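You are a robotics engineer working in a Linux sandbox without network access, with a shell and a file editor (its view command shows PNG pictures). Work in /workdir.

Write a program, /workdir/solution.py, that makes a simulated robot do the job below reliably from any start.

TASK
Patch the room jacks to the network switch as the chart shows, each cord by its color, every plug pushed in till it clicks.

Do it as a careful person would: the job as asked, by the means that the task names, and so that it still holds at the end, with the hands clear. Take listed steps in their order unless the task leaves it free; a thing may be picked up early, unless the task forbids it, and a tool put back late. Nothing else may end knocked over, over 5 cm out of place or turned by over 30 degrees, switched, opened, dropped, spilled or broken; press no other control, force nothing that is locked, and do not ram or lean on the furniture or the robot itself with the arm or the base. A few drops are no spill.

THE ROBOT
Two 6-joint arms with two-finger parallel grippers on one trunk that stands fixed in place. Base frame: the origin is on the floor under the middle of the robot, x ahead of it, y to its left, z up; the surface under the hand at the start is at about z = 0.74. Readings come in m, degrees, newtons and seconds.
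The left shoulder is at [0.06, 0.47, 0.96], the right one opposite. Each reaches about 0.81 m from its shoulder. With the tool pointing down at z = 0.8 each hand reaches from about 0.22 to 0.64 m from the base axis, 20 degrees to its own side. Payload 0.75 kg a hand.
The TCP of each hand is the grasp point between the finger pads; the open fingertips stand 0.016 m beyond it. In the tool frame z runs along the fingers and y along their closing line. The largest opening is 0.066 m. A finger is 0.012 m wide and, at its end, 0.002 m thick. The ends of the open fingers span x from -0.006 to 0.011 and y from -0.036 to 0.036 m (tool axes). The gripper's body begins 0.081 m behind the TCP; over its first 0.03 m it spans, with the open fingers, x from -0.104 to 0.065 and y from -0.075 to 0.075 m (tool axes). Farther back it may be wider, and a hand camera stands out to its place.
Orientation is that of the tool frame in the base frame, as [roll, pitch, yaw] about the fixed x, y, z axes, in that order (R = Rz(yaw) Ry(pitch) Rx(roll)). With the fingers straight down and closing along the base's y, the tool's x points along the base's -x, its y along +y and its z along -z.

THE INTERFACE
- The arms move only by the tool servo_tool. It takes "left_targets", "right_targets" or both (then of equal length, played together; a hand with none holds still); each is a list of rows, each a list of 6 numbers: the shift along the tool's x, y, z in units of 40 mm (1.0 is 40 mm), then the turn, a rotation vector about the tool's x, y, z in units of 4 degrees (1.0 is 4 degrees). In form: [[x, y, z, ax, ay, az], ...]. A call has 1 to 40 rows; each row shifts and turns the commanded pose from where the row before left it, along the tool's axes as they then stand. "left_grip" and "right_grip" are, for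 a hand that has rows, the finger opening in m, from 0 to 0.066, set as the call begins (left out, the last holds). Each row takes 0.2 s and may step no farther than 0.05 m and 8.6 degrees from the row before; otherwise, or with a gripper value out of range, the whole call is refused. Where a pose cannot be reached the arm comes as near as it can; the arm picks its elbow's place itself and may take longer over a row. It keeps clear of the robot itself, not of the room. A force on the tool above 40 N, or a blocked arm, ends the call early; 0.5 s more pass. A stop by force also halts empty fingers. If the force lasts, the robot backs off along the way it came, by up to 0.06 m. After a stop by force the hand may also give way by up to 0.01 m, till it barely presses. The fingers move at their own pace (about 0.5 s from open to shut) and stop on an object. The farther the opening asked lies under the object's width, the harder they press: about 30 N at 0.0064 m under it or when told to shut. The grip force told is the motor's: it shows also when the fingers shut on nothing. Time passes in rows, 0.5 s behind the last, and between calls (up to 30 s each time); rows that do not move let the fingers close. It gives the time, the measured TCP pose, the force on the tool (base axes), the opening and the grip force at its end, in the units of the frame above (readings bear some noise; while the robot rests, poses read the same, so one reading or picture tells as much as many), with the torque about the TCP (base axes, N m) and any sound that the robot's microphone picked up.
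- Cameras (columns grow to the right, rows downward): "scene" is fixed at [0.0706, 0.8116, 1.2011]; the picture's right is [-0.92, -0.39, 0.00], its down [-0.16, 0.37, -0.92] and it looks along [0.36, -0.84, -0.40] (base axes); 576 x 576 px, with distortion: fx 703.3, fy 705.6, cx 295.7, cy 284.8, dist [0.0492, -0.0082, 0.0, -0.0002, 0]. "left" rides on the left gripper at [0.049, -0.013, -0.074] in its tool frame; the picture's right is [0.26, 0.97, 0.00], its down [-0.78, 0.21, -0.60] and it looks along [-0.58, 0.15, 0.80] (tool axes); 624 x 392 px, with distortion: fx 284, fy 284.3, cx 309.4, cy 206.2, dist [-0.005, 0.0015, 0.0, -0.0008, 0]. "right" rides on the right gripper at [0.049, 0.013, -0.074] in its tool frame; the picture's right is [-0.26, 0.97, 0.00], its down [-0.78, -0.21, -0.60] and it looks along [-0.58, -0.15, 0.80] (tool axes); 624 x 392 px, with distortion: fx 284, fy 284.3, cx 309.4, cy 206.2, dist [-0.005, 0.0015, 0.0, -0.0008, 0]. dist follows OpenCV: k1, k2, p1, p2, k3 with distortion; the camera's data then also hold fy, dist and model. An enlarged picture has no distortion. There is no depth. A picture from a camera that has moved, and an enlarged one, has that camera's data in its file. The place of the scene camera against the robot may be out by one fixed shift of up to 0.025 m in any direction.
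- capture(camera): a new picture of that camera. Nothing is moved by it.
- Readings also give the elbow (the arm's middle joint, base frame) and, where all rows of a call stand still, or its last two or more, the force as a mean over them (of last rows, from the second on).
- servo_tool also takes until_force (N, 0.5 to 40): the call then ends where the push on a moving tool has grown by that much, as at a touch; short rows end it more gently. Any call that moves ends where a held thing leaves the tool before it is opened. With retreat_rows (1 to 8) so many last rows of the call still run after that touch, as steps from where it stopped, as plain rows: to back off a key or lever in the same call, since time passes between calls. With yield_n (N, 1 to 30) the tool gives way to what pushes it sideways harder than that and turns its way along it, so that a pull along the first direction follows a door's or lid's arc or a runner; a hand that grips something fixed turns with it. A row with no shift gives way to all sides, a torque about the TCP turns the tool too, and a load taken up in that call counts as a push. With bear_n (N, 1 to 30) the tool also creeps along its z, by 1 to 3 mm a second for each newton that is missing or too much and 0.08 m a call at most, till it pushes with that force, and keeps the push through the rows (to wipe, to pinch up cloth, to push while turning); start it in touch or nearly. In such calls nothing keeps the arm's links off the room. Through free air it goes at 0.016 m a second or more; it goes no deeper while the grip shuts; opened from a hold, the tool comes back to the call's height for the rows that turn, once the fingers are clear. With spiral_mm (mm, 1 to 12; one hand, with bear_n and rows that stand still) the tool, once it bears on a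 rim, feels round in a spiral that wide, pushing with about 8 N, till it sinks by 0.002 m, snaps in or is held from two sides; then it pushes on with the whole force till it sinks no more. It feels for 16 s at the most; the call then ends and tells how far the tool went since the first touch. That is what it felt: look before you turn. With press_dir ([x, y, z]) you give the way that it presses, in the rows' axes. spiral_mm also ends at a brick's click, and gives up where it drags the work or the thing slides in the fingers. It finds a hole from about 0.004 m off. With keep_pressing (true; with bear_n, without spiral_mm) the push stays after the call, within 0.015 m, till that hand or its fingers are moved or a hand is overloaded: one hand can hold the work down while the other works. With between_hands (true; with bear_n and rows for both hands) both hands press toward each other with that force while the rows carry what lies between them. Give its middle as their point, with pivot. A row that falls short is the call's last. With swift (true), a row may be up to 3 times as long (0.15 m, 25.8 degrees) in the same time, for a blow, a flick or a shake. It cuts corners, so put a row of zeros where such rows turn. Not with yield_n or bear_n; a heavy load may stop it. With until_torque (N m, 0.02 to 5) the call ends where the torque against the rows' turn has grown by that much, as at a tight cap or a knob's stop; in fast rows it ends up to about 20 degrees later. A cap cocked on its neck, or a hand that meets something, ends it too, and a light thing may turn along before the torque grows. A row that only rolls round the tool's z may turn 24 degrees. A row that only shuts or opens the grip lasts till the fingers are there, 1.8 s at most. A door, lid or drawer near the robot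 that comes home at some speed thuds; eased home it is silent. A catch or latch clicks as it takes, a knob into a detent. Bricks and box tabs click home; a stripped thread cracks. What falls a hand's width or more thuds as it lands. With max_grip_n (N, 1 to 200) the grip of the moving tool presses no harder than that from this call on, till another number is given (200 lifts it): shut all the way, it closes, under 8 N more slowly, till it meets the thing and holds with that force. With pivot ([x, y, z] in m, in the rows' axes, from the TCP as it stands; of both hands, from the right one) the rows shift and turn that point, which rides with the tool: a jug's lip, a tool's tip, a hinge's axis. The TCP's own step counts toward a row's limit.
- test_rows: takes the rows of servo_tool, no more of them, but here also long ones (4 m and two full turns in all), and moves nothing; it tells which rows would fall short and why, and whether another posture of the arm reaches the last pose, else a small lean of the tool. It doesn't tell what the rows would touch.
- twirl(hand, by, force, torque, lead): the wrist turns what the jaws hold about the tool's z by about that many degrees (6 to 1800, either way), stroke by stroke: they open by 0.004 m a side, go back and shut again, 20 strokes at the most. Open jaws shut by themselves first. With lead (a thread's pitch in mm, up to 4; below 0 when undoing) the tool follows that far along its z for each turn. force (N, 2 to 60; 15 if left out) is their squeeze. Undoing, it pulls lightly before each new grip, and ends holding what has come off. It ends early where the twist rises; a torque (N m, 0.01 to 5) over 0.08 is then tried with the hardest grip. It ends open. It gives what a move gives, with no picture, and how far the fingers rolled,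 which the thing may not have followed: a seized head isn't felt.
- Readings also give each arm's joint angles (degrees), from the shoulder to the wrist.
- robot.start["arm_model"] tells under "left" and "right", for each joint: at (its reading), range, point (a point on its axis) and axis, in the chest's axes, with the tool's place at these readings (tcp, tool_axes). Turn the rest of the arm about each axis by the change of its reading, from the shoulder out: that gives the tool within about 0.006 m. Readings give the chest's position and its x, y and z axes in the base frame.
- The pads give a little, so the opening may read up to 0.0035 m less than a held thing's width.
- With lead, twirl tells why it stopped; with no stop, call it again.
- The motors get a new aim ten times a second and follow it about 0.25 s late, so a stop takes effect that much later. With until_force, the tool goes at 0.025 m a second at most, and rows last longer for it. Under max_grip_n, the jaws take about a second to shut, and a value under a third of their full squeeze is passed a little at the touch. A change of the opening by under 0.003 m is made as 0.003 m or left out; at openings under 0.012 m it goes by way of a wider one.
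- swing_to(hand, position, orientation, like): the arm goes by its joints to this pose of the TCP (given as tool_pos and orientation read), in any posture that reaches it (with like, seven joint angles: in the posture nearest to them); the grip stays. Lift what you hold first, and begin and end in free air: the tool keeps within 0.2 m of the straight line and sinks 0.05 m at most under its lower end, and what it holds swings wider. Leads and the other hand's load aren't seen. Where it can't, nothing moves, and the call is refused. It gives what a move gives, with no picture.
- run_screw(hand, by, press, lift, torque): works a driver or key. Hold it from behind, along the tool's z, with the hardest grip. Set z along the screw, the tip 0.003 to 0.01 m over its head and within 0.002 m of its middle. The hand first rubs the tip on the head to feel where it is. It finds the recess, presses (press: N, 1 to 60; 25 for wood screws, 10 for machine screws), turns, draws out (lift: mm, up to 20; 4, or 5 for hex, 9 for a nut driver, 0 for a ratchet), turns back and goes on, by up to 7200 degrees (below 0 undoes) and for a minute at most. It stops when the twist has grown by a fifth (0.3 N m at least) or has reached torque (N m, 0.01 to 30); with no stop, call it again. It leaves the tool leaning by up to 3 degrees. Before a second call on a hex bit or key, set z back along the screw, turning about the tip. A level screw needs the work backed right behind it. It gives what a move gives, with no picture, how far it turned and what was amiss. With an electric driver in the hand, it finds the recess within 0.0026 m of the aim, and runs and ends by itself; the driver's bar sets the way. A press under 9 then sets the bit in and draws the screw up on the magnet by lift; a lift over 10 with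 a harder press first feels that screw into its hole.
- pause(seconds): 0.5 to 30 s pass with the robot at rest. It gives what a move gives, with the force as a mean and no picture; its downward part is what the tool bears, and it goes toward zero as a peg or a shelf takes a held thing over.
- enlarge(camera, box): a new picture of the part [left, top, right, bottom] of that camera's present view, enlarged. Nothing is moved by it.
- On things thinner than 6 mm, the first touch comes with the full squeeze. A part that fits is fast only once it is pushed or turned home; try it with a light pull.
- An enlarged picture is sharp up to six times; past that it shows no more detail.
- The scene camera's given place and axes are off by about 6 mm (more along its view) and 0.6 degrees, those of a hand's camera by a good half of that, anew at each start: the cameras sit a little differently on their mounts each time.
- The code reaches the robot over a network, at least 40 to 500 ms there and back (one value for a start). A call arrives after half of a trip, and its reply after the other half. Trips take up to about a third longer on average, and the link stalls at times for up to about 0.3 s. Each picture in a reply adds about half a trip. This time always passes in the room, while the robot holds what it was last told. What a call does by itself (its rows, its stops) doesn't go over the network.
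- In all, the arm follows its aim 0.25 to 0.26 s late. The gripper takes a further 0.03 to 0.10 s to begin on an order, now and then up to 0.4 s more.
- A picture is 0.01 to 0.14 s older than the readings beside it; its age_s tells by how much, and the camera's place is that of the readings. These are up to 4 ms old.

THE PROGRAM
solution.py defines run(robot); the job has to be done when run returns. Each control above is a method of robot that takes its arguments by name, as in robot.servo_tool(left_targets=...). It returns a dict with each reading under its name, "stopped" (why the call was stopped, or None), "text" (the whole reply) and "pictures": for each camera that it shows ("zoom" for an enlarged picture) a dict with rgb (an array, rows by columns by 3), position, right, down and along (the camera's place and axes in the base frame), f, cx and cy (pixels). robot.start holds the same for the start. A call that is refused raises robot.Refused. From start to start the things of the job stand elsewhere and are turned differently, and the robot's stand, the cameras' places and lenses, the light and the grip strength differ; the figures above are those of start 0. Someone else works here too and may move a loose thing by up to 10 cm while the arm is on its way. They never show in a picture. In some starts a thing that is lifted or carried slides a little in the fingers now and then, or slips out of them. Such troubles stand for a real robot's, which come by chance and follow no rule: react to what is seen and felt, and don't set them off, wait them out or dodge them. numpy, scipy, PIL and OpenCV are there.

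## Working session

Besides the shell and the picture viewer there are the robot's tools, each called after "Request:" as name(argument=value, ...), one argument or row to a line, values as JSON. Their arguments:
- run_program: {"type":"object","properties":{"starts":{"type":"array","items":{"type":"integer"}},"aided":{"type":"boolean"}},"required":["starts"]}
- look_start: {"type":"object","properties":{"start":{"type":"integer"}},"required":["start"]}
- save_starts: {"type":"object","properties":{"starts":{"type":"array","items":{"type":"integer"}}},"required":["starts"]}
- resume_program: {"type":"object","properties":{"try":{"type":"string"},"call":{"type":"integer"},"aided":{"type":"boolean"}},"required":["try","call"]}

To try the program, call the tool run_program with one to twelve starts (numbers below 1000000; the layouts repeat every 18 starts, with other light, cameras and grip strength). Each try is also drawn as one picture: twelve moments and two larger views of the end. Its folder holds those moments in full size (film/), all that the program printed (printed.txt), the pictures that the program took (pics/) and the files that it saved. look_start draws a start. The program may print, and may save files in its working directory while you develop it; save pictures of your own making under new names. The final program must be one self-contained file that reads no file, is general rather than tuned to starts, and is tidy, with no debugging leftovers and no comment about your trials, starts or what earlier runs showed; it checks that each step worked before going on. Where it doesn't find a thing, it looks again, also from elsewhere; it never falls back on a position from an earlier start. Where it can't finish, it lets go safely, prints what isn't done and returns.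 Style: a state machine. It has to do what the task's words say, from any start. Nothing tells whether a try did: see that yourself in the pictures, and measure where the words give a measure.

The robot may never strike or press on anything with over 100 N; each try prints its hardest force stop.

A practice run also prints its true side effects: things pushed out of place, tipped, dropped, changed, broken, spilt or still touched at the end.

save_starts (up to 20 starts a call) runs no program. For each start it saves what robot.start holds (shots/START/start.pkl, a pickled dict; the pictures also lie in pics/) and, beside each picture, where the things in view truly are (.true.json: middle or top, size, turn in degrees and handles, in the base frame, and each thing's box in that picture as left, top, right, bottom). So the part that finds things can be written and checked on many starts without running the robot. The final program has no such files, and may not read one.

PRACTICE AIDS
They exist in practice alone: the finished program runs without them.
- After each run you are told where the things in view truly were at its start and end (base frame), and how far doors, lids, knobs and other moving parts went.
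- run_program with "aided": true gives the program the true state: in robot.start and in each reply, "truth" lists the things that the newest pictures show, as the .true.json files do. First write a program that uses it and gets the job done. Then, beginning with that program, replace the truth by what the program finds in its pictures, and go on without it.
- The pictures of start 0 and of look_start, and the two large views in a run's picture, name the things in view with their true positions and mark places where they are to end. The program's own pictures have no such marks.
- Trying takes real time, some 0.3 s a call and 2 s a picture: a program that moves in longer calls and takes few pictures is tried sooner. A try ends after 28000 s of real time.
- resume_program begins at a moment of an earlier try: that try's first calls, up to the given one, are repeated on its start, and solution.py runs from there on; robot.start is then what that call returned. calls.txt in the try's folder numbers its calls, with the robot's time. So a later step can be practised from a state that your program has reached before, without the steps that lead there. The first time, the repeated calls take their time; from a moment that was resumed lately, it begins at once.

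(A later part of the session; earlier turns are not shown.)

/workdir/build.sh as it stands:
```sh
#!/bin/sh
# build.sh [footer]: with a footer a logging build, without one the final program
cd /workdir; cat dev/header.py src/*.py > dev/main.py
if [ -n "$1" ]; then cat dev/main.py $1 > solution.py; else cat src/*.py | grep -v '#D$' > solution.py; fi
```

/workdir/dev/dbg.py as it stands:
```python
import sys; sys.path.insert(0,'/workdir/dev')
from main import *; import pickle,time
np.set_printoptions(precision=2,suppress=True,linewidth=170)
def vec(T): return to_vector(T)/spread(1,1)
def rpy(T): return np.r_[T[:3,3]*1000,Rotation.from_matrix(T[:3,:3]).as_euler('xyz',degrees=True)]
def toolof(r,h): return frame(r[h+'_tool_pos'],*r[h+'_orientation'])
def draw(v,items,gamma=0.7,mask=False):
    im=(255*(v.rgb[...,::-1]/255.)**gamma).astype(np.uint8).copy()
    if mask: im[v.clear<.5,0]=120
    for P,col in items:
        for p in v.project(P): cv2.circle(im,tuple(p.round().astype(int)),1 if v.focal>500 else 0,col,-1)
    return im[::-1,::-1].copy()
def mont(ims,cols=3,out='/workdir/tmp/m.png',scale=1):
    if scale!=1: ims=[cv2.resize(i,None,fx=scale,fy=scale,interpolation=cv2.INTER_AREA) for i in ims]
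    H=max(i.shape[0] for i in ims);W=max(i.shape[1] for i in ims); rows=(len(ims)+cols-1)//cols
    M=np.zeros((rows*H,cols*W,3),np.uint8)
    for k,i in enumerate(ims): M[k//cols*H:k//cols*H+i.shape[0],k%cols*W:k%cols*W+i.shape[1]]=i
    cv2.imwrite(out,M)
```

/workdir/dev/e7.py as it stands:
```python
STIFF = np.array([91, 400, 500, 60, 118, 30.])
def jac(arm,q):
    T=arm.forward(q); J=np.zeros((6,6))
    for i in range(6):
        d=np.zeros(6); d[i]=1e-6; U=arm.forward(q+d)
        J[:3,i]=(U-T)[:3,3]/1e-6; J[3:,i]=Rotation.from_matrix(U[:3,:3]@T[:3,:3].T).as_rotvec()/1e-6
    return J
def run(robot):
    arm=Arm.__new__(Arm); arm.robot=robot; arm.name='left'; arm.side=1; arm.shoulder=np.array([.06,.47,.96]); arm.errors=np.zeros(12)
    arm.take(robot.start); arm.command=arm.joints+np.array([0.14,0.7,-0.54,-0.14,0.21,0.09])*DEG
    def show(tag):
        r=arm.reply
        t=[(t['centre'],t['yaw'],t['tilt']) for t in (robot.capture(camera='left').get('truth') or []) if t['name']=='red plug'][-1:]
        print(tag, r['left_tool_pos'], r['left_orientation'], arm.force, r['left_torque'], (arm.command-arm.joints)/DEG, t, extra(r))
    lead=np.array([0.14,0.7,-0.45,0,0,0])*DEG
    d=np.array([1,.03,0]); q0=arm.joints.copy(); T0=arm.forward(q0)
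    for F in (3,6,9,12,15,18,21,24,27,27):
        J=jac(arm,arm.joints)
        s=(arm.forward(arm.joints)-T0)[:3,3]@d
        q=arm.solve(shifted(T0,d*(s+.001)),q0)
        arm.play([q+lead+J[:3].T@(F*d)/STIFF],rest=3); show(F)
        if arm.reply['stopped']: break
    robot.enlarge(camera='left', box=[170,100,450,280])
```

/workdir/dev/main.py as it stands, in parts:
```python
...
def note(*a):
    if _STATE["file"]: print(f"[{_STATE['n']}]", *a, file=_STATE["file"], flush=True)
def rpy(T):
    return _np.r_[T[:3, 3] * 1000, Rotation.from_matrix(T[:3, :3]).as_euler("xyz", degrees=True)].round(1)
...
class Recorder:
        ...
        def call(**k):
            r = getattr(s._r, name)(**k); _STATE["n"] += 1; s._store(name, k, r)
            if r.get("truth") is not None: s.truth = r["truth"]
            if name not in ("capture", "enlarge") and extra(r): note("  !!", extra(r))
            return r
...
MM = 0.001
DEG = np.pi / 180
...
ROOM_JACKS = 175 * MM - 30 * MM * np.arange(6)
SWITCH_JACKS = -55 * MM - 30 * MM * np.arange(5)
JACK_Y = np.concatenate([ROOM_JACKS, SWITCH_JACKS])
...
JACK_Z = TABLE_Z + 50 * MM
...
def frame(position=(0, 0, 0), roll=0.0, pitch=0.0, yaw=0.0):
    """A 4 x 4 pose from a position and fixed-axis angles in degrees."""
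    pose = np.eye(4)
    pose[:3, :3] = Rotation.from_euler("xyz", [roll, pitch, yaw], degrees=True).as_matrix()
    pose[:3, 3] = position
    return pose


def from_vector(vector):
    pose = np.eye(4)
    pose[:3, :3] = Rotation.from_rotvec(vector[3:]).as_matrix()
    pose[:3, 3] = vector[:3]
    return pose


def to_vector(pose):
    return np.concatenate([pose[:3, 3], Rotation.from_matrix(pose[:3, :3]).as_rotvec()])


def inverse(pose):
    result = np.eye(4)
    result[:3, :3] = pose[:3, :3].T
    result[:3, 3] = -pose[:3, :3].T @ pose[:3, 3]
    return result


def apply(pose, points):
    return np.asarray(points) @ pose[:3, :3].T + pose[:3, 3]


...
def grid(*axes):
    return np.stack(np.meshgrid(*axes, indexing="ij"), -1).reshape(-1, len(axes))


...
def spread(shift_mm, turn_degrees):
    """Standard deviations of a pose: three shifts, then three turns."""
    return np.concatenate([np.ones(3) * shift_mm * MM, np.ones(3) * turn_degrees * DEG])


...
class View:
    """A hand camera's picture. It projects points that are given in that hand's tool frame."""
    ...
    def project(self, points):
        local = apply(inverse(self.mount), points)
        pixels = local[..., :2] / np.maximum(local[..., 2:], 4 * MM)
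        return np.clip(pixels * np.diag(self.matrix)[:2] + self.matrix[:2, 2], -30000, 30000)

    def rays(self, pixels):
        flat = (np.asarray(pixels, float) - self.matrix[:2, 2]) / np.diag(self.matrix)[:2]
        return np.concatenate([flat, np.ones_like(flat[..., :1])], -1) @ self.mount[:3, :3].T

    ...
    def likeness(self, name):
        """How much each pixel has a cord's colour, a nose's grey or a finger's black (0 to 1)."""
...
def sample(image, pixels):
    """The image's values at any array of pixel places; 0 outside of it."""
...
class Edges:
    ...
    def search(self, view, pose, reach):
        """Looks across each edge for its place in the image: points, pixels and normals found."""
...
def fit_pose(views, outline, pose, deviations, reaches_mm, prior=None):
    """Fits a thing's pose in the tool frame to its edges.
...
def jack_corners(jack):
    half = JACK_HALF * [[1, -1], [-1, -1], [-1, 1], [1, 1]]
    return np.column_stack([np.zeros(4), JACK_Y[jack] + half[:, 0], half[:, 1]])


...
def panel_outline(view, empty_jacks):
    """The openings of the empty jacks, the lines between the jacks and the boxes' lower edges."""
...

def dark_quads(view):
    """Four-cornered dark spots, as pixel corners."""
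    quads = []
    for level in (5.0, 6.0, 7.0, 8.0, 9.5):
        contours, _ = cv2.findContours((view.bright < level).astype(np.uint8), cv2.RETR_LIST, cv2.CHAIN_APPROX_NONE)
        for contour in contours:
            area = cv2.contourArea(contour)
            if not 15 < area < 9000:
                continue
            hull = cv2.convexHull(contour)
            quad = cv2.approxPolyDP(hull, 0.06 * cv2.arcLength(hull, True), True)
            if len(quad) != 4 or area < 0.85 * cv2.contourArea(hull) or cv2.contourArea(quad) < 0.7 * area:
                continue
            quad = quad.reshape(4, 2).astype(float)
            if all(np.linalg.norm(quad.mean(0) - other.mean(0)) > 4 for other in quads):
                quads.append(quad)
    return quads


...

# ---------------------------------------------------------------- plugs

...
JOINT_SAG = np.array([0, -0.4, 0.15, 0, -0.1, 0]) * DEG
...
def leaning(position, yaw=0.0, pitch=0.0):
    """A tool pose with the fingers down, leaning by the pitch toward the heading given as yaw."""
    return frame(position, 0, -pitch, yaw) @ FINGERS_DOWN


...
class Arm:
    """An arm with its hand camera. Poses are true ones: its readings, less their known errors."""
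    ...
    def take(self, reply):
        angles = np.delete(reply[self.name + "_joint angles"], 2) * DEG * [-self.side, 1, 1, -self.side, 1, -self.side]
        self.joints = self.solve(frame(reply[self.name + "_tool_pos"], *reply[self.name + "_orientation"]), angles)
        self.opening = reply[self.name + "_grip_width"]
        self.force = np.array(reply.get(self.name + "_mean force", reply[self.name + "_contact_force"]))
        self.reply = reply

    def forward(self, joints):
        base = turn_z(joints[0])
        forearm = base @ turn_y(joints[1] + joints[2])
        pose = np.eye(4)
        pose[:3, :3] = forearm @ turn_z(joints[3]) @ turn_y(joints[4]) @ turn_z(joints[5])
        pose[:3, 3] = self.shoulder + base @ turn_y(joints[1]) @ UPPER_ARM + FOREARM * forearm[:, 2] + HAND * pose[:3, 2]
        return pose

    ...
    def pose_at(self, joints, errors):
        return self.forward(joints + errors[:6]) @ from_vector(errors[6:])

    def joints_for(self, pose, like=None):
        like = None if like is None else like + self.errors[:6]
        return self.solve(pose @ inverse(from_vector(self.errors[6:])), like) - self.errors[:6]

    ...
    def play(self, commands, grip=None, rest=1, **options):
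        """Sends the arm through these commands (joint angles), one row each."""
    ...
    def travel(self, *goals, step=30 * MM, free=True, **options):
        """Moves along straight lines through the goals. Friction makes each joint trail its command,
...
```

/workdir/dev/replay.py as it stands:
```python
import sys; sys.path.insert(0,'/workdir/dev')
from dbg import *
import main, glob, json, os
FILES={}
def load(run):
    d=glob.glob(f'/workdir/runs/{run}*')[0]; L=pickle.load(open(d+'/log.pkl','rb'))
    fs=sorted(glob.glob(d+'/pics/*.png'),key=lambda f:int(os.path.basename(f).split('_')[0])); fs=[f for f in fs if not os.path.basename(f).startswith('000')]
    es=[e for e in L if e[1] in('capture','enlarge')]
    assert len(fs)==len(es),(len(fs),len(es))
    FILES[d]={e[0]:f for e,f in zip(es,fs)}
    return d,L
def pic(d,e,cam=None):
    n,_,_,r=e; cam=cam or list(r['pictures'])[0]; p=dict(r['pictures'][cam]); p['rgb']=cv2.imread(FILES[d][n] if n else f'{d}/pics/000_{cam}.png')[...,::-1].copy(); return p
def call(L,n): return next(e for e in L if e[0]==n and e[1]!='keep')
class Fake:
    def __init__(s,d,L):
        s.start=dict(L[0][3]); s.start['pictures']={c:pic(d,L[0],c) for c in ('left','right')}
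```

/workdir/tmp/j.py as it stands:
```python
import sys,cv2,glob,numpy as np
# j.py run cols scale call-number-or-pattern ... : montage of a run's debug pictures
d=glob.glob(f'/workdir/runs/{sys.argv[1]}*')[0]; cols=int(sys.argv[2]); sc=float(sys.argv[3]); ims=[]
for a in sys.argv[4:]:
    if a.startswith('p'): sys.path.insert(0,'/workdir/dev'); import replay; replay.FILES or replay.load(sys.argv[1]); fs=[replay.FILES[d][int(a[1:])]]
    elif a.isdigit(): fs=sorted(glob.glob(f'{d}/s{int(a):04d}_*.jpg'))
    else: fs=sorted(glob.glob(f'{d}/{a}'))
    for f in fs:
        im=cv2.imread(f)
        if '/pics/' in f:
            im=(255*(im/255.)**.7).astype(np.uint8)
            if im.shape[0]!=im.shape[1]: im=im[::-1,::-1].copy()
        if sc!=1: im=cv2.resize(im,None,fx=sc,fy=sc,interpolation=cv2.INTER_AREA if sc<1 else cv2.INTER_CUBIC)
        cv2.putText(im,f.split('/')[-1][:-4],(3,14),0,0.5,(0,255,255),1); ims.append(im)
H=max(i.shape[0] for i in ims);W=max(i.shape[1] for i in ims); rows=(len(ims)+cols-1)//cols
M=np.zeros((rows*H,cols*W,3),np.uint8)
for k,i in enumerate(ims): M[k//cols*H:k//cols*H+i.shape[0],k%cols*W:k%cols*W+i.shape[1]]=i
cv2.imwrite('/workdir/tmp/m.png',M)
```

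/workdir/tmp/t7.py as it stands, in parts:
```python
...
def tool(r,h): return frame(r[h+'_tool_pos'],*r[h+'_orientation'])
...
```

View /workdir/tmp/m.png

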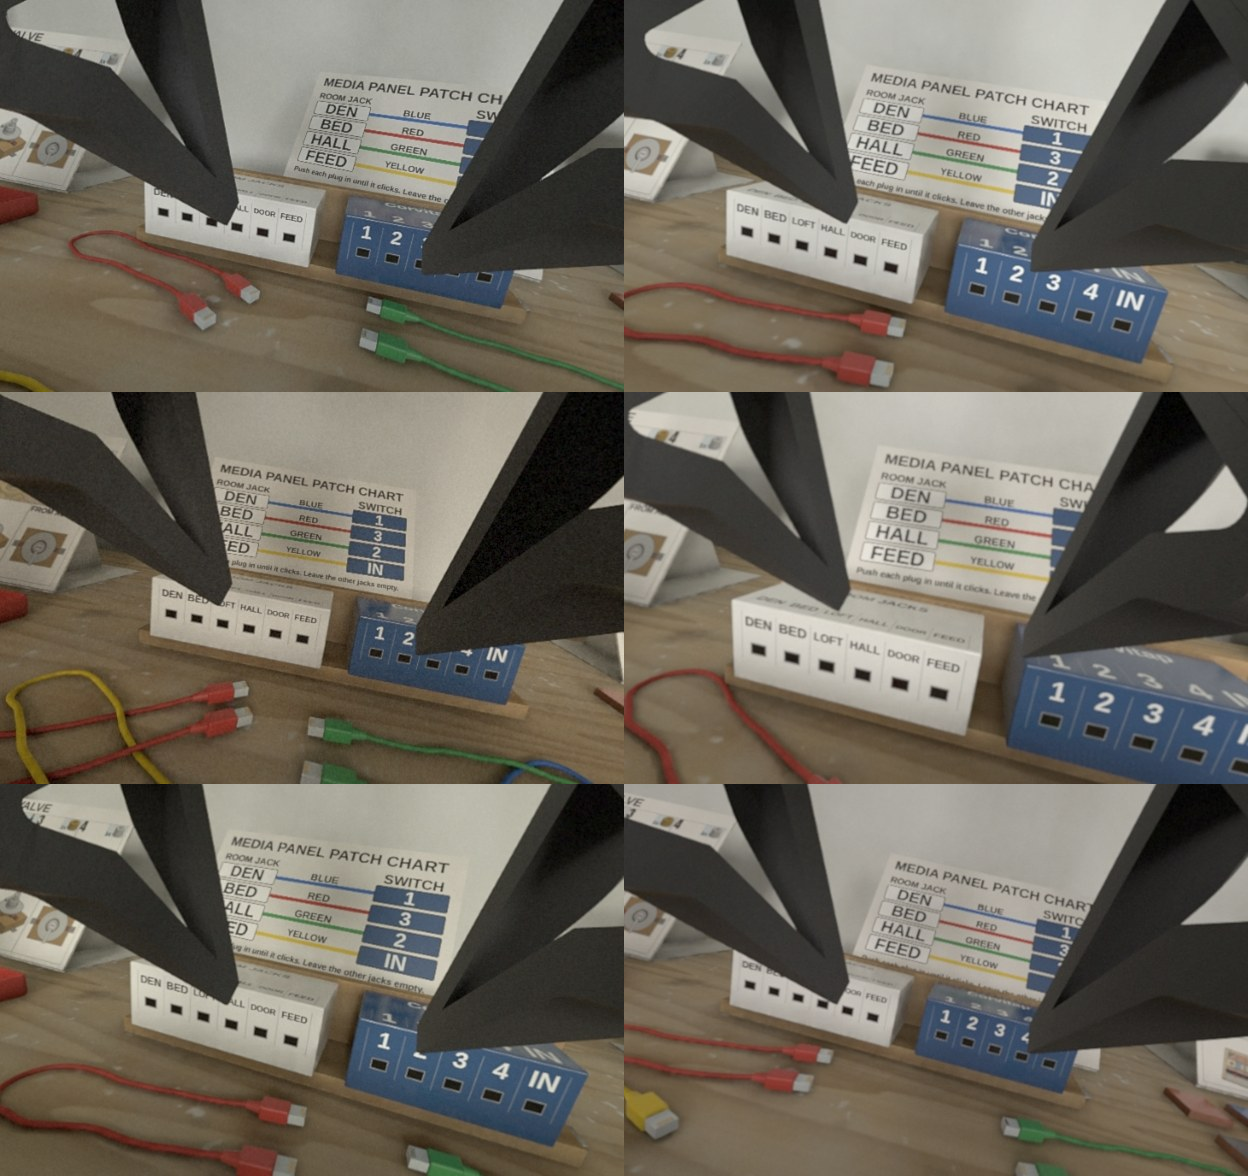

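```bash
cd /workdir && python3 - <<'E'
s=open('src/20_view.py').read()
i=s.index("def dark_quads(view):"); j=s.index("# ---------------------------------------------------------------- plugs")
new='''def dark_spots(view, tool):
    """Where dark spots of a jack's size and shape lie, if they are at the jacks' height (base frame)."""
    eye, places = apply(tool, view.mount[:3, 3]), []
    for level in (4.5, 5.2, 6.0, 7.0, 8.0, 9.5):
        _, _, stats, centres = cv2.connectedComponentsWithStats((view.bright < level).astype(np.uint8), connectivity=4)
        for (_, _, width, height, area), centre in zip(stats[1:], centres[1:]):
            ray = view.rays(centre) @ tool[:3, :3].T
            if area < 12 or area < 0.5 * width * height or ray[2] > -0.15 or ray[0] < 0.2:
                continue
            place = eye + ray * (JACK_Z - eye[2]) / ray[2]
            opening = view.project(apply(inverse(tool), place + jack_corners(0) - [0, JACK_Y[0], 0]))
            if (0.45 < area / cv2.contourArea(opening.astype(np.float32)) < 1.7
                    and all(np.linalg.norm(place - other) > 5 * MM for other in places)):
                places.append(place)
    return np.array(places)


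def even_rows(places):
    """The longest rows of places that are spaced like jacks, each from left to right."""
    rows = []
    for first, second in itertools.permutations(range(len(places)), 2):
        step = places[second] - places[first]
        if 22 * MM < np.linalg.norm(step) < 40 * MM and -step[1] > abs(step[0]):
            row = [first, second]
            while True:
                distances = np.linalg.norm(places - (2 * places[row[-1]] - places[row[-2]]), axis=1)
                if distances.min() > 5 * MM:
                    break
                row.append(distances.argmin())
            rows.append(row)
    return [places[row] for row in rows if len(row) >= 3 and not any(set(row) < set(other) for other in rows)]


def panel_from_row(view, tool, places, row):
    """The panel's pose in the tool frame, given that the places are those of a row of its jacks."""
    eye = apply(tool, view.mount[:3, 3])
    step = (places[-1] - places[0]) / (len(row) - 1)
    middle = eye + (places.mean(0) - eye) * 30 * MM / np.linalg.norm(step)
    pose = inverse(tool) @ frame(middle, yaw=np.arctan2(step[0], -step[1]) / DEG) @ frame((0, -row.mean(), 0))
    model = np.column_stack([0 * row, row, 0 * row])
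    pixels = view.project(apply(inverse(tool), places))
    weights = 1 / spread(30, (4, 4, 20))
    for _ in range(5):
        def misfit(change):
            return np.concatenate([(view.project(apply(pose @ from_vector(change), model)) - pixels).ravel(), change * weights])
        jacobian = np.column_stack([(misfit(1e-5 * axis) - misfit(np.zeros(6))) / 1e-5 for axis in np.eye(6)])
        pose = pose @ from_vector(-np.linalg.lstsq(jacobian, misfit(np.zeros(6)), rcond=None)[0])
    return pose


def dark_jacks(view, pose):
    """For each jack: 1 if it shows as a dark opening, -1 if it doesn't, 0 if it is out of sight."""
    offsets = np.array([[0, 0, 0], [0, 3, 0], [0, -3, 0], [0, 10.5, 0], [0, -10.5, 0], [0, 0, -9]]) * MM
    pixels = view.project(apply(pose, JACK_Y[:, None, None] * [0, 1, 0] + offsets))
    bright = sample(view.bright, pixels)
    dark = bright[:, :3].max(1) < 0.8 * np.median(bright[:, 3:], axis=1)
    return np.where(dark, 1, -1) * (sample(view.clear, pixels).min(1) > 0.99)


def search_panel(view, tool):
    """The panel's pose in the tool frame if the view shows enough of its jacks, else None."""
    best = (6, None)
    for places in even_rows(dark_spots(view, tool)):
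        below = view.project(apply(inverse(tool), places - [0, 0, 13 * MM]))
        row = SWITCH_JACKS if sample(view.likeness("blue"), below).mean() > 0.5 else ROOM_JACKS
        for first in range(len(row) - len(places) + 1):
            pose = panel_from_row(view, tool, places, row[first:first + len(places)])
            pose, share, _ = fit_pose([view], lambda view, _: panel_outline(view, range(len(JACK_Y))),
                                      pose, spread(15, 4), (3, 2, 1.2, 0.6, 0.3))
            jacks = dark_jacks(view, pose)
            rating = jacks.sum() + share
            note("   panel?", len(places), first, rpy(tool @ pose), round(share, 2), jacks)  #D
            if share > 0.6 and rating > best[0] and (jacks < 0).sum() <= 1:
                best = (rating, pose)
    return best[1]


'''
open('src/20_view.py','w').write(s[:i]+new+s[j:])
E
./build.sh tmp/f.py; cat > tmp/t20.py <<'E'
import sys; sys.path.insert(0,'dev')
from replay import *
from main import *
import main,time
main.note=lambda *a: V and print(*a)
V=len(sys.argv)>1
for s in (map(int,sys.argv[1:]) if V else range(18)):
    run=f'01{6+(s>8)}_start{s}/'
    d,L=load(run); robot=Fake(d,L); A=Arm(robot,'left'); out=[]
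    for n in (3,5,7):
        e=call(L,n); A.take(call(L,n-1)[3]); v=View(pic(d,e),A.mount,A.opening,A.cast); t=time.time()
        P=search_panel(v,A.pose); out.append(None if P is None else rpy(A.pose@P)[[0,1,2,5]].round().astype(int).tolist())
    print(s,out,round(time.time()-t,2))
E
python3 tmp/t20.py
```

```text
Traceback (most recent call last):
  File "/workdir/tmp/t20.py", line 9, in <module>
    d,L=load(run); robot=Fake(d,L); A=Arm(robot,'left'); out=[]
        ~~~~^^^^^
  File "/workdir/dev/replay.py", line 6, in load
    d=glob.glob(f'/workdir/runs/{run}*')[0]; L=pickle.load(open(d+'/log.pkl','rb'))
                                                           ~~~~^^^^^^^^^^^^^^^^^^^
NotADirectoryError: [Errno 20] Not a directory: '/workdir/runs/016_start0/s0013_chart.jpg/log.pkl'
```

```bash
cd /workdir && sed -i "s#d=glob.glob(f'/workdir/runs/{run}\*')\[0\]#d=sorted(glob.glob(f'/workdir/runs/{run}*'))[0]#" dev/replay.py && sed -i "s#d=glob.glob(f'/workdir/runs/{sys.argv\[1\]}\*')\[0\]#d=sorted(glob.glob(f'/workdir/runs/{sys.argv[1]}*'))[0]#" tmp/j.py && sed -i "s#_start{s}/'#_start{s}'#; s#e=call(L,n); A.take#e=call(L,n)\n        if e[1]!='capture': continue\n        A.take#" tmp/t20.py && python3 tmp/t20.py
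```

```text
0 [[462, 118, 792, 2], None, None] 0.08
1 [[516, 181, 791, 2], [520, 181, 792, 2], [512, 181, 787, 2]] 0.19
2 [[464, 32, 786, 2], None, [461, 30, 783, 1]] 0.12
3 [[521, 164, 780, 6], [534, 164, 782, 6], [507, 161, 776, 5]] 0.14
4 [[510, 22, 785, -2], None, [506, 22, 788, -3]] 0.09
5 [[476, 60, 778, 6], [494, 59, 787, 7], [460, 55, 770, 6]] 0.14
6 [[419, 127, 790, 1], [422, 127, 791, 1], [415, 128, 788, 2]] 0.18
7 [[416, 176, 789, 0], None, [412, 176, 787, -1]] 0.07
8 [[463, -26, 789, 0], None, [463, -26, 788, 0]] 0.15
9 [[463, 128, 786, 0], [462, 128, 784, 0], [465, 128, 787, -1]] 0.14
10 [[456, 104, 791, -4], [447, 105, 789, -4], [467, 104, 793, -3]] 0.14
11 [[514, 175, 790, 2], [518, 175, 794, 2], None] 0.18
12 [[399, 180, 776, 3], None, [423, 178, 801, 4]] 0.08
13 [[457, -34, 790, -2], None, [458, -31, 794, -2]] 0.07
14 [[412, 22, 787, -4], None, None] 0.07
15 [[458, 12, 792, -2], None, [464, 13, 794, -2]] 0.13
16 [[458, -11, 773, 1], None, [456, -14, 771, 0]] 0.13
17 [[521, 226, 780, 5], [533, 225, 774, 5], [510, 222, 782, 4]] 0.11
```

```bash
cd /workdir && python3 - <<'E'
s=open('dev/e7.py').read()
s=s.replace("(3,6,9,12,15,18,21,24,27,27)","(3,6,9,12,15,16)")
s=s.replace("show(F)","pass").replace("    robot.enlarge(camera='left', box=[170,100,450,280])\n","")
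s+='''    import pickle; D=[]; q0=arm.joints.copy(); J=jac(arm,q0)
    for F in [(8,0,0),(16,0,0),(8,0,0),(8,6,0),(8,12,0),(8,6,0),(8,0,0),(8,-6,0),(8,-12,0),(8,-6,0),(8,0,0),(8,0,6),(8,0,12),(8,0,6),(8,0,0),(8,0,-6),(8,0,-12),(8,0,-6),(8,0,0),(0,0,0),(-5,0,0),(-10,0,0),(-15,0,0),(-20,0,0),(-25,0,0)]:
        arm.play([q0+JOINT_SAG+J[:3].T@np.array(F)/STIFF],rest=4)
        D.append((F,arm.joints.copy(),arm.command.copy(),arm.force.copy(),arm.reply['left_torque'],jac(arm,arm.joints),arm.reply['stopped']))
        if F[0]<=0: show(F)
    pickle.dump(D,open('D.pkl','wb'))
'''
open('dev/e9.py','w').write(s)
E
./build.sh dev/e9.py
```

```text
(no output)
```

Request:
resume_program(
  try="013_start0",
  call=46,
  aided=true,
)

```text
start 0: the program ran to its end; ended at 102 s after 37 calls; force stops 0; side effects: patch red b is still touched; picture: runs/018_start0/film.png
truly, at the start (base frame, m): blue patch cord middle [0.338, -0.068, 0.743]; blue plug middle [0.263, 0.029, 0.746], turned 21.0 degrees; blue plug middle [0.306, 0.053, 0.746], turned 24.0 degrees; red patch cord middle [0.307, 0.31, 0.744]; red plug middle [0.361, 0.202, 0.746], turned -141.0 degrees; red plug middle [0.399, 0.222, 0.746], turned -143.0 degrees; green patch cord middle [0.352, -0.078, 0.746]; green plug middle [0.389, 0.04, 0.747], turned -29.0 degrees; green plug middle [0.431, 0.019, 0.747], turned -29.0 degrees; yellow patch cord middle [0.256, 0.265, 0.743]; yellow plug middle [0.247, 0.138, 0.746], turned -176.0 degrees; yellow plug middle [0.293, 0.148, 0.746], turned -170.0 degrees; beige star tile middle [0.37, -0.285, 0.745], turned -89.0 degrees; black and red corner tile middle [0.46, -0.285, 0.745], turned -88.0 degrees; black border strip middle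 [0.285, -0.315, 0.747], turned -90.0 degrees; plain red tile middle [0.55, -0.285, 0.745], turned -2.0 degrees
truly, at the end (base frame, m): blue patch cord middle [0.338, -0.068, 0.743]; blue plug middle [0.263, 0.029, 0.746], turned 21.0 degrees; blue plug middle [0.306, 0.053, 0.746], turned 24.0 degrees; red patch cord middle [0.313, 0.288, 0.756]; red plug middle [0.374, 0.185, 0.746], turned -129.0 degrees; red plug middle [0.447, 0.269, 0.789], turned -89.0 degrees; green patch cord middle [0.352, -0.078, 0.746]; green plug middle [0.389, 0.04, 0.747], turned -29.0 degrees; green plug middle [0.431, 0.019, 0.747], turned -29.0 degrees; yellow patch cord middle [0.256, 0.265, 0.743]; yellow plug middle [0.247, 0.138, 0.746], turned -176.0 degrees; yellow plug middle [0.293, 0.148, 0.746], turned -170.0 degrees; green tile spacer middle [0.295, -0.428, 0.753], turned -90.0 degrees; black border strip middle [0.285, -0.315, 0.747], turned -90.0 degrees; green tile spacer middle [0.295, -0.481, 0.753], turned -90.0 degrees; plain red tile middle [0.37, -0.37, 0.745], turned -3.0 degrees
(0, 0, 0) [0.4542, 0.2666, 0.8055] [-178.3, 18.6, -176.8] [ 1.42 -0.75 -2.74] [-0.18, -0.09, -0.03] [-0.02 -0.28  0.11  0.37 -0.   -0.44] [([0.453, 0.27, 0.79], -90.0, 90)] []
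(-5, 0, 0) [0.454, 0.2663, 0.8056] [-178.5, 18.6, -176.7] [ 2.83  3.57 -4.  ] [-0.34, -0.31, -0.08] [-0.5  -0.22  0.42 -0.3   0.04  0.08] [([0.453, 0.27, 0.79], -90.0, 90)] []
(-10, 0, 0) [0.4539, 0.2662, 0.8056] [-178.5, 18.7, -176.6] [12.79  0.32 -2.91] [0.04, 0.01, 0.06] [-1.08 -0.11  0.55 -0.88  0.43  0.47] [([0.453, 0.27, 0.79], -90.0, 90)] []
(-15, 0, 0) [0.4536, 0.266, 0.8055] [-178.5, 18.6, -176.7] [15.56  3.64 -2.18] [-0.23, -0.36, 0.01] [-1.71 -0.02  0.77 -1.    0.69  0.2 ] [([0.453, 0.27, 0.79], -90.0, 90)] []
(-20, 0, 0) [0.4514, 0.2656, 0.8053] [-179.0, 18.3, -177.0] [16.58  6.02  0.96] [-0.25, -0.65, 0.02] [-2.04  0.1   0.96 -1.49  0.4   0.36] [([0.451, 0.27, 0.79], -90.0, 90)] []
(-25, 0, 0) [0.4472, 0.265, 0.8045] [-179.4, 17.5, -176.9] [15.32  7.51  3.24] [-0.08, -0.68, -0.07] [-2.32  0.23  1.11 -1.31 -0.2   0.37] [([0.447, 0.269, 0.789], -89.0, 91)] []
```

```bash
cd /workdir && python3 - <<'E'
import pickle,numpy as np
np.set_printoptions(precision=2,suppress=True,linewidth=200)
D=pickle.load(open('runs/018_start0/D.pkl','rb'))[:23]
lag=np.array([c-q for F,q,c,f,t,J,s in D]); tau=np.array([-J.T@np.r_[f,t] for F,q,c,f,t,J,s in D])
for d,l in zip(D,lag): print(d[0],-d[3],np.degrees(l))
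for i in range(6):
    A=np.c_[lag[:,i],np.ones(len(lag))]; c=np.linalg.lstsq(A,tau[:,i],rcond=None)[0]; print(i,c.round(2),(tau[:,i]-A@c).std().round(2),tau[:,i].std().round(2))
F=np.array([d[0] for d in D]); R=np.array([-d[3] for d in D]); print(np.linalg.lstsq(np.c_[F,np.ones(len(F))],R,rcond=None)[0])
E
```

```text
(8, 0, 0) [ 7.44  3.2  -1.06] [ 1.03 -0.56 -0.09  0.71 -0.73 -0.17]
(16, 0, 0) [ 9.59  9.8  -1.62] [ 2.   -0.67 -0.53  1.18 -1.01 -0.17]
(8, 0, 0) [ 9.88  2.35 -0.15] [ 1.03 -0.51 -0.19  0.61 -0.57  0.02]
(8, 6, 0) [ 9.72 11.51 -0.2 ] [ 2.41 -0.43 -0.07  1.33 -0.1  -0.37]
(8, 12, 0) [10.26 21.42  0.03] [ 3.79 -0.34  0.06  2.06  0.35 -0.78]
(8, 6, 0) [ 9.61 12.75 -1.1 ] [ 2.28 -0.39 -0.11  1.81  0.02 -0.91]
(8, 0, 0) [ 6.5   4.78 -1.97] [ 0.99 -0.49 -0.24  0.7  -0.48 -0.  ]
(8, -6, 0) [ 14.7  -10.39  -0.26] [-0.46 -0.55 -0.37  0.31 -0.94  0.04]
(8, -12, 0) [  3.03 -12.78  -1.85] [-1.64 -0.66 -0.44 -1.06 -1.5   1.18]
(8, -6, 0) [ 3.8  -2.62 -3.11] [-0.3  -0.57 -0.32 -0.24 -0.97  0.47]
(8, 0, 0) [ 9.11  3.06 -0.83] [ 1.14 -0.48 -0.23  0.2  -0.49  0.28]
(8, 0, 6) [6.35 4.69 1.51] [ 1.04 -0.82 -0.42  0.73 -0.59 -0.25]
(8, 0, 12) [10.81  1.4   4.33] [ 1.04 -1.19 -0.6   0.87 -0.74 -0.26]
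(8, 0, 6) [8.91 2.66 1.94] [ 1.04 -0.82 -0.42  0.73 -0.59 -0.25]
(8, 0, 0) [5.89 4.91 0.68] [ 1.04 -0.44 -0.23  0.6  -0.46 -0.25]
(8, 0, -6) [ 5.69  3.91 -0.97] [ 1.01 -0.06 -0.09  0.55 -0.24 -0.25]
(8, 0, -12) [ 6.43  3.44 -2.5 ] [ 0.94  0.32  0.11  0.76 -0.1  -0.61]
(8, 0, -6) [10.49  0.65  0.16] [ 0.93 -0.07  0.02  1.04 -0.38 -0.67]
(8, 0, 0) [8.11 2.47 1.94] [ 0.92 -0.43 -0.18  1.18 -0.52 -0.7 ]
(0, 0, 0) [-1.42  0.75  2.74] [-0.02 -0.28  0.11  0.37 -0.   -0.44]
(-5, 0, 0) [-2.83 -3.57  4.  ] [-0.5  -0.22  0.42 -0.3   0.04  0.08]
(-10, 0, 0) [-12.79  -0.32   2.91] [-1.08 -0.11  0.55 -0.88  0.43  0.47]
(-15, 0, 0) [-15.56  -3.64   2.18] [-1.71 -0.02  0.77 -1.    0.69  0.2 ]
0 [162.19   0.09] 0.21 3.58
1 [130.71   0.24] 0.69 0.99
2 [330.16  -0.86] 1.33 2.32
3 [51.63  0.08] 0.24 0.75
4 [116.46   0.38] 0.5 1.13
5 [ 6.99 -0.02] 0.07 0.09
[[ 0.98  0.34 -0.17]
 [ 0.21  1.47  0.08]
 [ 0.11 -0.02  0.25]
 [-0.16  0.69  1.25]]
```

```bash
cd /workdir && python3 - <<'E'
import pickle,numpy as np
np.set_printoptions(precision=2,suppress=True,linewidth=200)
D=pickle.load(open('runs/018_start0/D.pkl','rb'))[:23]
lag=np.array([c-q for F,q,c,f,t,J,s in D])
for sc in (1,2,3,4,5,6,8):
  tau=np.array([-J.T@np.r_[f,sc*np.array(t)] for F,q,c,f,t,J,s in D]); o=[]
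  for i in range(6):
    A=np.c_[lag[:,i],np.ones(len(lag))]; c=np.linalg.lstsq(A,tau[:,i],rcond=None)[0]; o.append(f"{c[0]:5.0f}/{c[1]:5.2f}/{(tau[:,i]-A@c).std():.2f}")
  print(sc,*o)
E
```

```text
1   162/ 0.09/0.21   131/ 0.24/0.69   330/-0.86/1.33    52/ 0.08/0.24   116/ 0.38/0.50     7/-0.02/0.07
2   165/ 0.10/0.21   159/ 0.36/0.59   364/-0.90/1.13    50/ 0.11/0.27   133/ 0.43/0.46    14/-0.04/0.14
3   169/ 0.11/0.24   187/ 0.47/0.65   398/-0.93/0.98    49/ 0.13/0.33   150/ 0.48/0.63    21/-0.07/0.21
4   172/ 0.11/0.30   215/ 0.59/0.83   431/-0.96/0.90    48/ 0.16/0.39   167/ 0.53/0.89    28/-0.09/0.27
5   175/ 0.12/0.38   243/ 0.70/1.08   465/-0.99/0.91    47/ 0.19/0.46   184/ 0.58/1.19    35/-0.11/0.34
6   178/ 0.12/0.47   271/ 0.81/1.36   499/-1.02/1.01    46/ 0.22/0.53   201/ 0.63/1.50    42/-0.13/0.41
8   185/ 0.13/0.65   328/ 1.04/1.95   566/-1.09/1.40    44/ 0.27/0.68   234/ 0.73/2.14    56/-0.18/0.55
```

```bash
cd /workdir && cat > dev/e10.py <<'E'
def run(robot):
    import re
    L, R = [Arm(robot, n) for n in ('left', 'right')]
    R.travel(leaning((0.30, -0.45, 1.02))); L.travel(leaning((0.32, 0.15, 0.9)))
    start = L.forward(L.command)
    for z in (0.76, 1.0):
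      for yaw, pitch in ((0, 0), (0, 25), (-90, 20), (80, 20)):
        out = []
        for y in (0.0, 0.1, 0.2, 0.3, 0.4):
            poses = [start] + [leaning((x, y, z), yaw, pitch) for x in np.arange(0.32, 0.04, -0.01)]
            rows = [(to_vector(inverse(a) @ b) / spread(40, 4)).tolist() for a, b in zip(poses, poses[1:])]
            t = robot.test_rows(left_targets=rows)['text']
            m = re.search(r'rows? (\d+)[^\n]*', t)
            out.append('-' if not m else f"{0.33 - 0.01 * int(m[1]):.2f}{'B' if 'body' in m[0][:160] else '?'}")
        print(z, yaw, pitch, out)
    print(t[:600])
E
./build.sh dev/e10.py
```

```text
(no output)
```

Request:
resume_program(
  try="016_start0",
  call=0,
)

```text
refused: call: 1 to 27 in that try
```

Request:
run_program(
  starts=[0],
  aided=true,
)

```text
start 0: the program ran to its end; ended at 14 s after 42 calls; force stops 0; side effects: none; picture: runs/019_start0/film.png
truly, at the start (base frame, m): blue patch cord middle [0.338, -0.068, 0.743]; blue plug middle [0.263, 0.029, 0.746], turned 21.0 degrees; blue plug middle [0.306, 0.053, 0.746], turned 24.0 degrees; red patch cord middle [0.307, 0.31, 0.744]; red plug middle [0.361, 0.202, 0.746], turned -141.0 degrees; red plug middle [0.399, 0.222, 0.746], turned -143.0 degrees; green patch cord middle [0.352, -0.078, 0.746]; green plug middle [0.389, 0.04, 0.747], turned -29.0 degrees; green plug middle [0.431, 0.019, 0.747], turned -29.0 degrees; yellow patch cord middle [0.256, 0.265, 0.743]; yellow plug middle [0.247, 0.138, 0.746], turned -176.0 degrees; yellow plug middle [0.293, 0.148, 0.746], turned -170.0 degrees; beige star tile middle [0.37, -0.285, 0.745], turned -89.0 degrees; black and red corner tile middle [0.46, -0.285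, 0.745], turned -88.0 degrees; black border strip middle [0.285, -0.315, 0.747], turned -90.0 degrees; plain red tile middle [0.55, -0.285, 0.745], turned -2.0 degrees
truly, at the end (base frame, m): blue patch cord middle [0.338, -0.068, 0.743]; blue plug middle [0.263, 0.029, 0.746], turned 21.0 degrees; blue plug middle [0.306, 0.053, 0.746], turned 24.0 degrees; red patch cord middle [0.307, 0.31, 0.744]; red plug middle [0.361, 0.202, 0.746], turned -141.0 degrees; red plug middle [0.399, 0.222, 0.746], turned -143.0 degrees; green patch cord middle [0.352, -0.078, 0.746]; green plug middle [0.389, 0.04, 0.747], turned -29.0 degrees; green plug middle [0.431, 0.019, 0.747], turned -29.0 degrees; yellow patch cord middle [0.256, 0.265, 0.743]; yellow plug middle [0.247, 0.138, 0.746], turned -176.0 degrees; yellow plug middle [0.293, 0.148, 0.746], turned -170.0 degrees; green tile spacer middle [0.295, -0.428, 0.753], turned -90.0 degrees; green tile spacer middle [0.295, -0.481, 0.753], turned -90.0 degrees; plain red tile middle [0.37, -0.37, 0.745], turned -3.0 degrees; black border strip middle [0.285, -0.315, 0.747], turned -90.0 degrees
0.76 0 0 ['0.22B', '0.22B', '0.22B', '0.22B', '0.22B']
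0.76 0 25 ['0.26B', '0.26B', '0.26B', '0.26B', '0.26B']
0.76 -90 20 ['0.24B', '0.24B', '0.24B', '0.24B', '0.24B']
0.76 80 20 ['0.25B', '0.25B', '0.25B', '0.25B', '0.25B']
1.0 0 0 ['-', '-', '-', '-', '-']
1.0 0 25 ['-', '-', '-', '-', '0.10B']
1.0 -90 20 ['-', '-', '-', '-', '0.09B']
1.0 80 20 ['0.32?', '-', '-', '0.04?', '0.05?']
left hand would fall short: row 28, 29 (row 28: joint 6 at its end (1 is at the shoulder); short by 0.011 m and 0.0 degrees; no clear posture reaches the last pose from here; it does with the tool turned by [-2.0, -14.0, -5.0] degrees about the base axes)
```

```bash
cd /workdir && cat > dev/e10.py <<'E'
def run(robot):
    import re, pickle
    L, R = [Arm(robot, n) for n in ('left', 'right')]
    R.travel(leaning((0.30, -0.45, 1.02))); L.travel(leaning((0.34, 0.2, 0.9)), grip=0.022)
    start = L.forward(L.command); D = []; rng = np.random.default_rng(0)
    cases = [(0.2, z, yaw, 0, 0) for yaw in (0, -90) for z in (0.76, 0.79, 0.82, 0.85, 0.88, 0.91, 0.94, 0.97)]
    cases += [(0.2, 0.76, -90, p, r) for p in (0, 20) for r in (-35, -25, -15, 15)] + [(0.2, 0.76, yaw, p, 0) for yaw in (-180, -150, -120, -60, -30, 0, 45) for p in (-20, 0, 20)]
    cases += [(rng.uniform(0, .4), rng.uniform(.755, .95), rng.uniform(-180, 70), rng.uniform(-15, 35), rng.uniform(-35, 35)) for _ in range(100)]
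    for y, z, yaw, pitch, roll in cases:
        def pose(x): return frame((x, y, z), roll, 0, yaw) @ leaning((0, 0, 0), 0, pitch)
        xs = np.arange(0.29, 0.10, -0.005)[:37]
        mid = L.pose_at((L.joints + L.joints_for(pose(0.32))) / 2, L.errors)
        poses = [start, mid, pose(0.32)] + [pose(x) for x in xs]
        rows = [(to_vector(inverse(a) @ b) / spread(40, 4)).tolist() for a, b in zip(poses, poses[1:])]
        t = robot.test_rows(left_targets=rows)['text']
        m = re.search(r'\(row (\d+): ([^;]*)', t)
        D.append((y, z, yaw, pitch, roll, None if not m else (poses[int(m[1])], m[2])))
    pickle.dump(D, open('D.pkl', 'wb'))
E
./build.sh dev/e10.py
```

```text
(no output)
```

Request:
resume_program(
  try="019_start0",
  call=1,
)

```text
start 0: the program crashed; ended at 4 s after 0 calls; force stops 0; side effects: none; picture: runs/020_start0/film.png
truly, at the start (base frame, m): blue patch cord middle [0.338, -0.068, 0.743]; blue plug middle [0.263, 0.029, 0.746], turned 21.0 degrees; blue plug middle [0.306, 0.053, 0.746], turned 24.0 degrees; red patch cord middle [0.307, 0.31, 0.744]; red plug middle [0.361, 0.202, 0.746], turned -141.0 degrees; red plug middle [0.399, 0.222, 0.746], turned -143.0 degrees; green patch cord middle [0.352, -0.078, 0.746]; green plug middle [0.389, 0.04, 0.747], turned -29.0 degrees; green plug middle [0.431, 0.019, 0.747], turned -29.0 degrees; yellow patch cord middle [0.256, 0.265, 0.743]; yellow plug middle [0.247, 0.138, 0.746], turned -176.0 degrees; yellow plug middle [0.293, 0.148, 0.746], turned -170.0 degrees; beige star tile middle [0.37, -0.285, 0.745], turned -89.0 degrees; black and red corner tile middle [0.46, -0.285, 0.745], turned -88.0 degrees; black border strip middle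 [0.285, -0.315, 0.747], turned -90.0 degrees; plain red tile middle [0.55, -0.285, 0.745], turned -2.0 degrees
truly, at the end (base frame, m): blue patch cord middle [0.338, -0.068, 0.743]; blue plug middle [0.263, 0.029, 0.746], turned 21.0 degrees; blue plug middle [0.306, 0.053, 0.746], turned 24.0 degrees; red patch cord middle [0.307, 0.31, 0.744]; red plug middle [0.361, 0.202, 0.746], turned -141.0 degrees; red plug middle [0.399, 0.222, 0.746], turned -143.0 degrees; green patch cord middle [0.352, -0.078, 0.746]; green plug middle [0.389, 0.04, 0.747], turned -29.0 degrees; green plug middle [0.431, 0.019, 0.747], turned -29.0 degrees; yellow patch cord middle [0.256, 0.265, 0.743]; yellow plug middle [0.247, 0.138, 0.746], turned -176.0 degrees; yellow plug middle [0.293, 0.148, 0.746], turned -170.0 degrees; green tile spacer middle [0.295, -0.428, 0.753], turned -90.0 degrees; green tile spacer middle [0.295, -0.481, 0.753], turned -90.0 degrees; plain red tile middle [0.37, -0.37, 0.745], turned -3.0 degrees; black border strip middle [0.285, -0.315, 0.747], turned -90.0 degrees
Traceback (most recent call last):
  File "solution.py", line 870, in run
    L, R = [Arm(robot, n) for n in ('left', 'right')]
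            ~~~^^^^^^^^^^
  File "solution.py", line 696, in __init__
    picture = start["pictures"][name]
              ~~~~~~~~~~~~~~~~~^^^^^^
KeyError: 'left'
```

Request:
run_program(
  starts=[0],
  aided=true,
)

```text
start 0: the program ran to its end; ended at 32 s after 147 calls; force stops 0; side effects: none; picture: runs/021_start0/film.png
truly, at the start (base frame, m): blue patch cord middle [0.338, -0.068, 0.743]; blue plug middle [0.263, 0.029, 0.746], turned 21.0 degrees; blue plug middle [0.306, 0.053, 0.746], turned 24.0 degrees; red patch cord middle [0.307, 0.31, 0.744]; red plug middle [0.361, 0.202, 0.746], turned -141.0 degrees; red plug middle [0.399, 0.222, 0.746], turned -143.0 degrees; green patch cord middle [0.352, -0.078, 0.746]; green plug middle [0.389, 0.04, 0.747], turned -29.0 degrees; green plug middle [0.431, 0.019, 0.747], turned -29.0 degrees; yellow patch cord middle [0.256, 0.265, 0.743]; yellow plug middle [0.247, 0.138, 0.746], turned -176.0 degrees; yellow plug middle [0.293, 0.148, 0.746], turned -170.0 degrees; beige star tile middle [0.37, -0.285, 0.745], turned -89.0 degrees; black and red corner tile middle [0.46, -0.285, 0.745], turned -88.0 degrees; black border strip middle [0.285, -0.315, 0.747], turned -90.0 degrees; plain red tile middle [0.55, -0.285, 0.745], turned -2.0 degrees
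truly, at the end (base frame, m): blue patch cord middle [0.338, -0.068, 0.743]; blue plug middle [0.263, 0.029, 0.746], turned 21.0 degrees; blue plug middle [0.306, 0.053, 0.746], turned 24.0 degrees; red patch cord middle [0.307, 0.31, 0.744]; red plug middle [0.361, 0.202, 0.746], turned -141.0 degrees; red plug middle [0.399, 0.222, 0.746], turned -143.0 degrees; green patch cord middle [0.352, -0.078, 0.746]; green plug middle [0.389, 0.04, 0.747], turned -29.0 degrees; green plug middle [0.431, 0.019, 0.747], turned -29.0 degrees; yellow patch cord middle [0.256, 0.265, 0.743]; yellow plug middle [0.247, 0.138, 0.746], turned -176.0 degrees; yellow plug middle [0.293, 0.148, 0.746], turned -170.0 degrees; green tile spacer middle [0.295, -0.428, 0.753], turned -90.0 degrees; green tile spacer middle [0.295, -0.481, 0.753], turned -90.0 degrees; plain red tile middle [0.37, -0.37, 0.745], turned -3.0 degrees; black border strip middle [0.285, -0.315, 0.747], turned -90.0 degrees
```

```bash
cd /workdir && python3 - <<'E'
import pickle,numpy as np
D=pickle.load(open('runs/021_start0/D.pkl','rb'))
print(' | '.join(f"z{z} y{yaw} p{p} r{r}: "+('-' if not o else f"{o[0][0,3]:.3f}"+('' if 'body' in o[1] else '?')) for y,z,yaw,p,r,o in D[:45]))
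print(set(o[1][:50] for *_,o in D if o))
E
```

```text
z0.76 y0 p0 r0: 0.225 | z0.79 y0 p0 r0: 0.190 | z0.82 y0 p0 r0: 0.185 | z0.85 y0 p0 r0: 0.115 | z0.88 y0 p0 r0: - | z0.91 y0 p0 r0: - | z0.94 y0 p0 r0: - | z0.97 y0 p0 r0: - | z0.76 y-90 p0 r0: 0.215 | z0.79 y-90 p0 r0: 0.205 | z0.82 y-90 p0 r0: 0.195 | z0.85 y-90 p0 r0: 0.140 | z0.88 y-90 p0 r0: - | z0.91 y-90 p0 r0: - | z0.94 y-90 p0 r0: - | z0.97 y-90 p0 r0: - | z0.76 y-90 p0 r-35: 0.185 | z0.76 y-90 p0 r-25: 0.185 | z0.76 y-90 p0 r-15: 0.195 | z0.76 y-90 p0 r15: 0.265 | z0.76 y-90 p20 r-35: 0.185 | z0.76 y-90 p20 r-25: 0.190 | z0.76 y-90 p20 r-15: 0.195 | z0.76 y-90 p20 r15: 0.275? | z0.76 y-180 p-20 r0: 0.290 | z0.76 y-180 p0 r0: 0.195 | z0.76 y-180 p20 r0: 0.175 | z0.76 y-150 p-20 r0: 0.290 | z0.76 y-150 p0 r0: 0.220 | z0.76 y-150 p20 r0: 0.195 | z0.76 y-120 p-20 r0: 0.255 | z0.76 y-120 p0 r0: 0.225 | z0.76 y-120 p20 r0: 0.225 | z0.76 y-60 p-20 r0: 0.220 | z0.76 y-60 p0 r0: 0.215 | z0.76 y-60 p20 r0: 0.255 | z0.76 y-30 p-20 r0: 0.195 | z0.76 y-30 p0 r0: 0.220 | z0.76 y-30 p20 r0: 0.255 | z0.76 y0 p-20 r0: 0.180 | z0.76 y0 p0 r0: 0.225 | z0.76 y0 p20 r0: 0.260 | z0.76 y45 p-20 r0: 0.210 | z0.76 y45 p0 r0: 0.215 | z0.76 y45 p20 r0: 0.250
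{'joint 6 at its end (1 is at the shoulder)', "the arm would meet the robot's body"}
```

```bash
cd /workdir && cat > tmp/t21.py <<'E'
import sys,pickle; sys.path.insert(0,'dev')
from main import *
from scipy.optimize import least_squares
D=pickle.load(open('runs/021_start0/D.pkl','rb'))
def pose(x,y,z,yaw,pitch,roll): return frame((x, y, z), roll, 0, yaw) @ leaning((0, 0, 0), 0, pitch)
o=0.022
def model(p):
    pts=[]
    for s in (1,-1):
        for z,(x0,x1),y in ((16,(0,10),2.5),(5,(-4,12),8),(-7,(-8,15),14),(-18,(-12,18),24),(-26,(-16,21),33),(-45,(-20,20),40),(-62,(-20,20),42),(-80,(-20,20),42)):
            pts+=[(x,s*(y+o*500),z) for x in (x0,x1)]
    pts=np.array(pts,float)
    return np.vstack([pts, grid([-45,0,p[3]],[-p[4],0,p[4]],[-81,-96,-111]),grid([-104,-75],[-p[5],p[5]],[-81,-111]), grid([35,p[6]],[-35,10],[p[7],-75,-95]), grid([-30,30],[-30,30],[-140,-170,-200])])*MM
def limit(p,y,z,yaw,pitch,roll):
    P=apply(pose(0,y,z,yaw,pitch,roll),model(p)); m=p[2]*MM
    dz=np.maximum(P[:,2]-p[1]*MM,0); ok=dz<m
    return max((p[0]*MM+np.sqrt(np.maximum(m*m-dz**2,0))-P[:,0])[ok].max() if ok.any() else 0,0.1)
C=[(c,0.1 if r is None else r[0][0,3]+0.0025) for *c,r in D if r is None or 'body' in r[1]]
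f=lambda p:np.array([limit(p,*c)-x for c,x in C])/MM
best=None
for z0 in (800,815,830,845):
  for m in (15,30):
    r=least_squares(f,[150-m,z0,m,45,75,30,70,-55],loss='soft_l1',f_scale=4,diff_step=.01)
    if best is None or r.cost<best.cost: best=r
print(best.x.round(1),len(C)); e=f(best.x); print(np.percentile(e,[0,5,25,50,75,95,100]))
for (c,x),v in zip(C,e):
    if abs(v)>12: print(np.round(c,3),round(x,3),round(v))
E
python3 tmp/t21.py
```

```text
[159.2 831.6   6.7  13.6  80.5 -18.6  56.5 -72.1] 143
[-117.5   -11.48   -2.06    0.      1.93   10.69   67.04]
[0.2  0.85 0.   0.   0.  ] 0.117 58
[  0.2    0.85 -90.     0.     0.  ] 0.142 37
[   0.2     0.76 -150.      0.      0.  ] 0.222 -13
[   0.2     0.76 -120.    -20.      0.  ] 0.257 15
[ 0.36  0.87  2.37 12.18 30.45] 0.137 -37
[  0.15   0.84 -57.79  33.82  19.3 ] 0.197 23
[  0.08   0.86 -49.14 -10.55  33.74] 0.1 67
[   0.37    0.78 -161.61  -11.48   25.82] 0.272 19
[  0.39   0.92 -73.97  33.98  33.18] 0.217 -117
[   0.36    0.87 -169.94   20.57    4.83] 0.132 -32
[  0.33   0.86  23.31  34.85 -10.46] 0.177 -13
[  0.37   0.79 -32.51  19.81 -25.44] 0.232 -17
[ 0.38  0.9  65.13 13.73 33.83] 0.152 -52
[   0.36    0.76 -130.44   16.81   20.22] 0.247 13
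```

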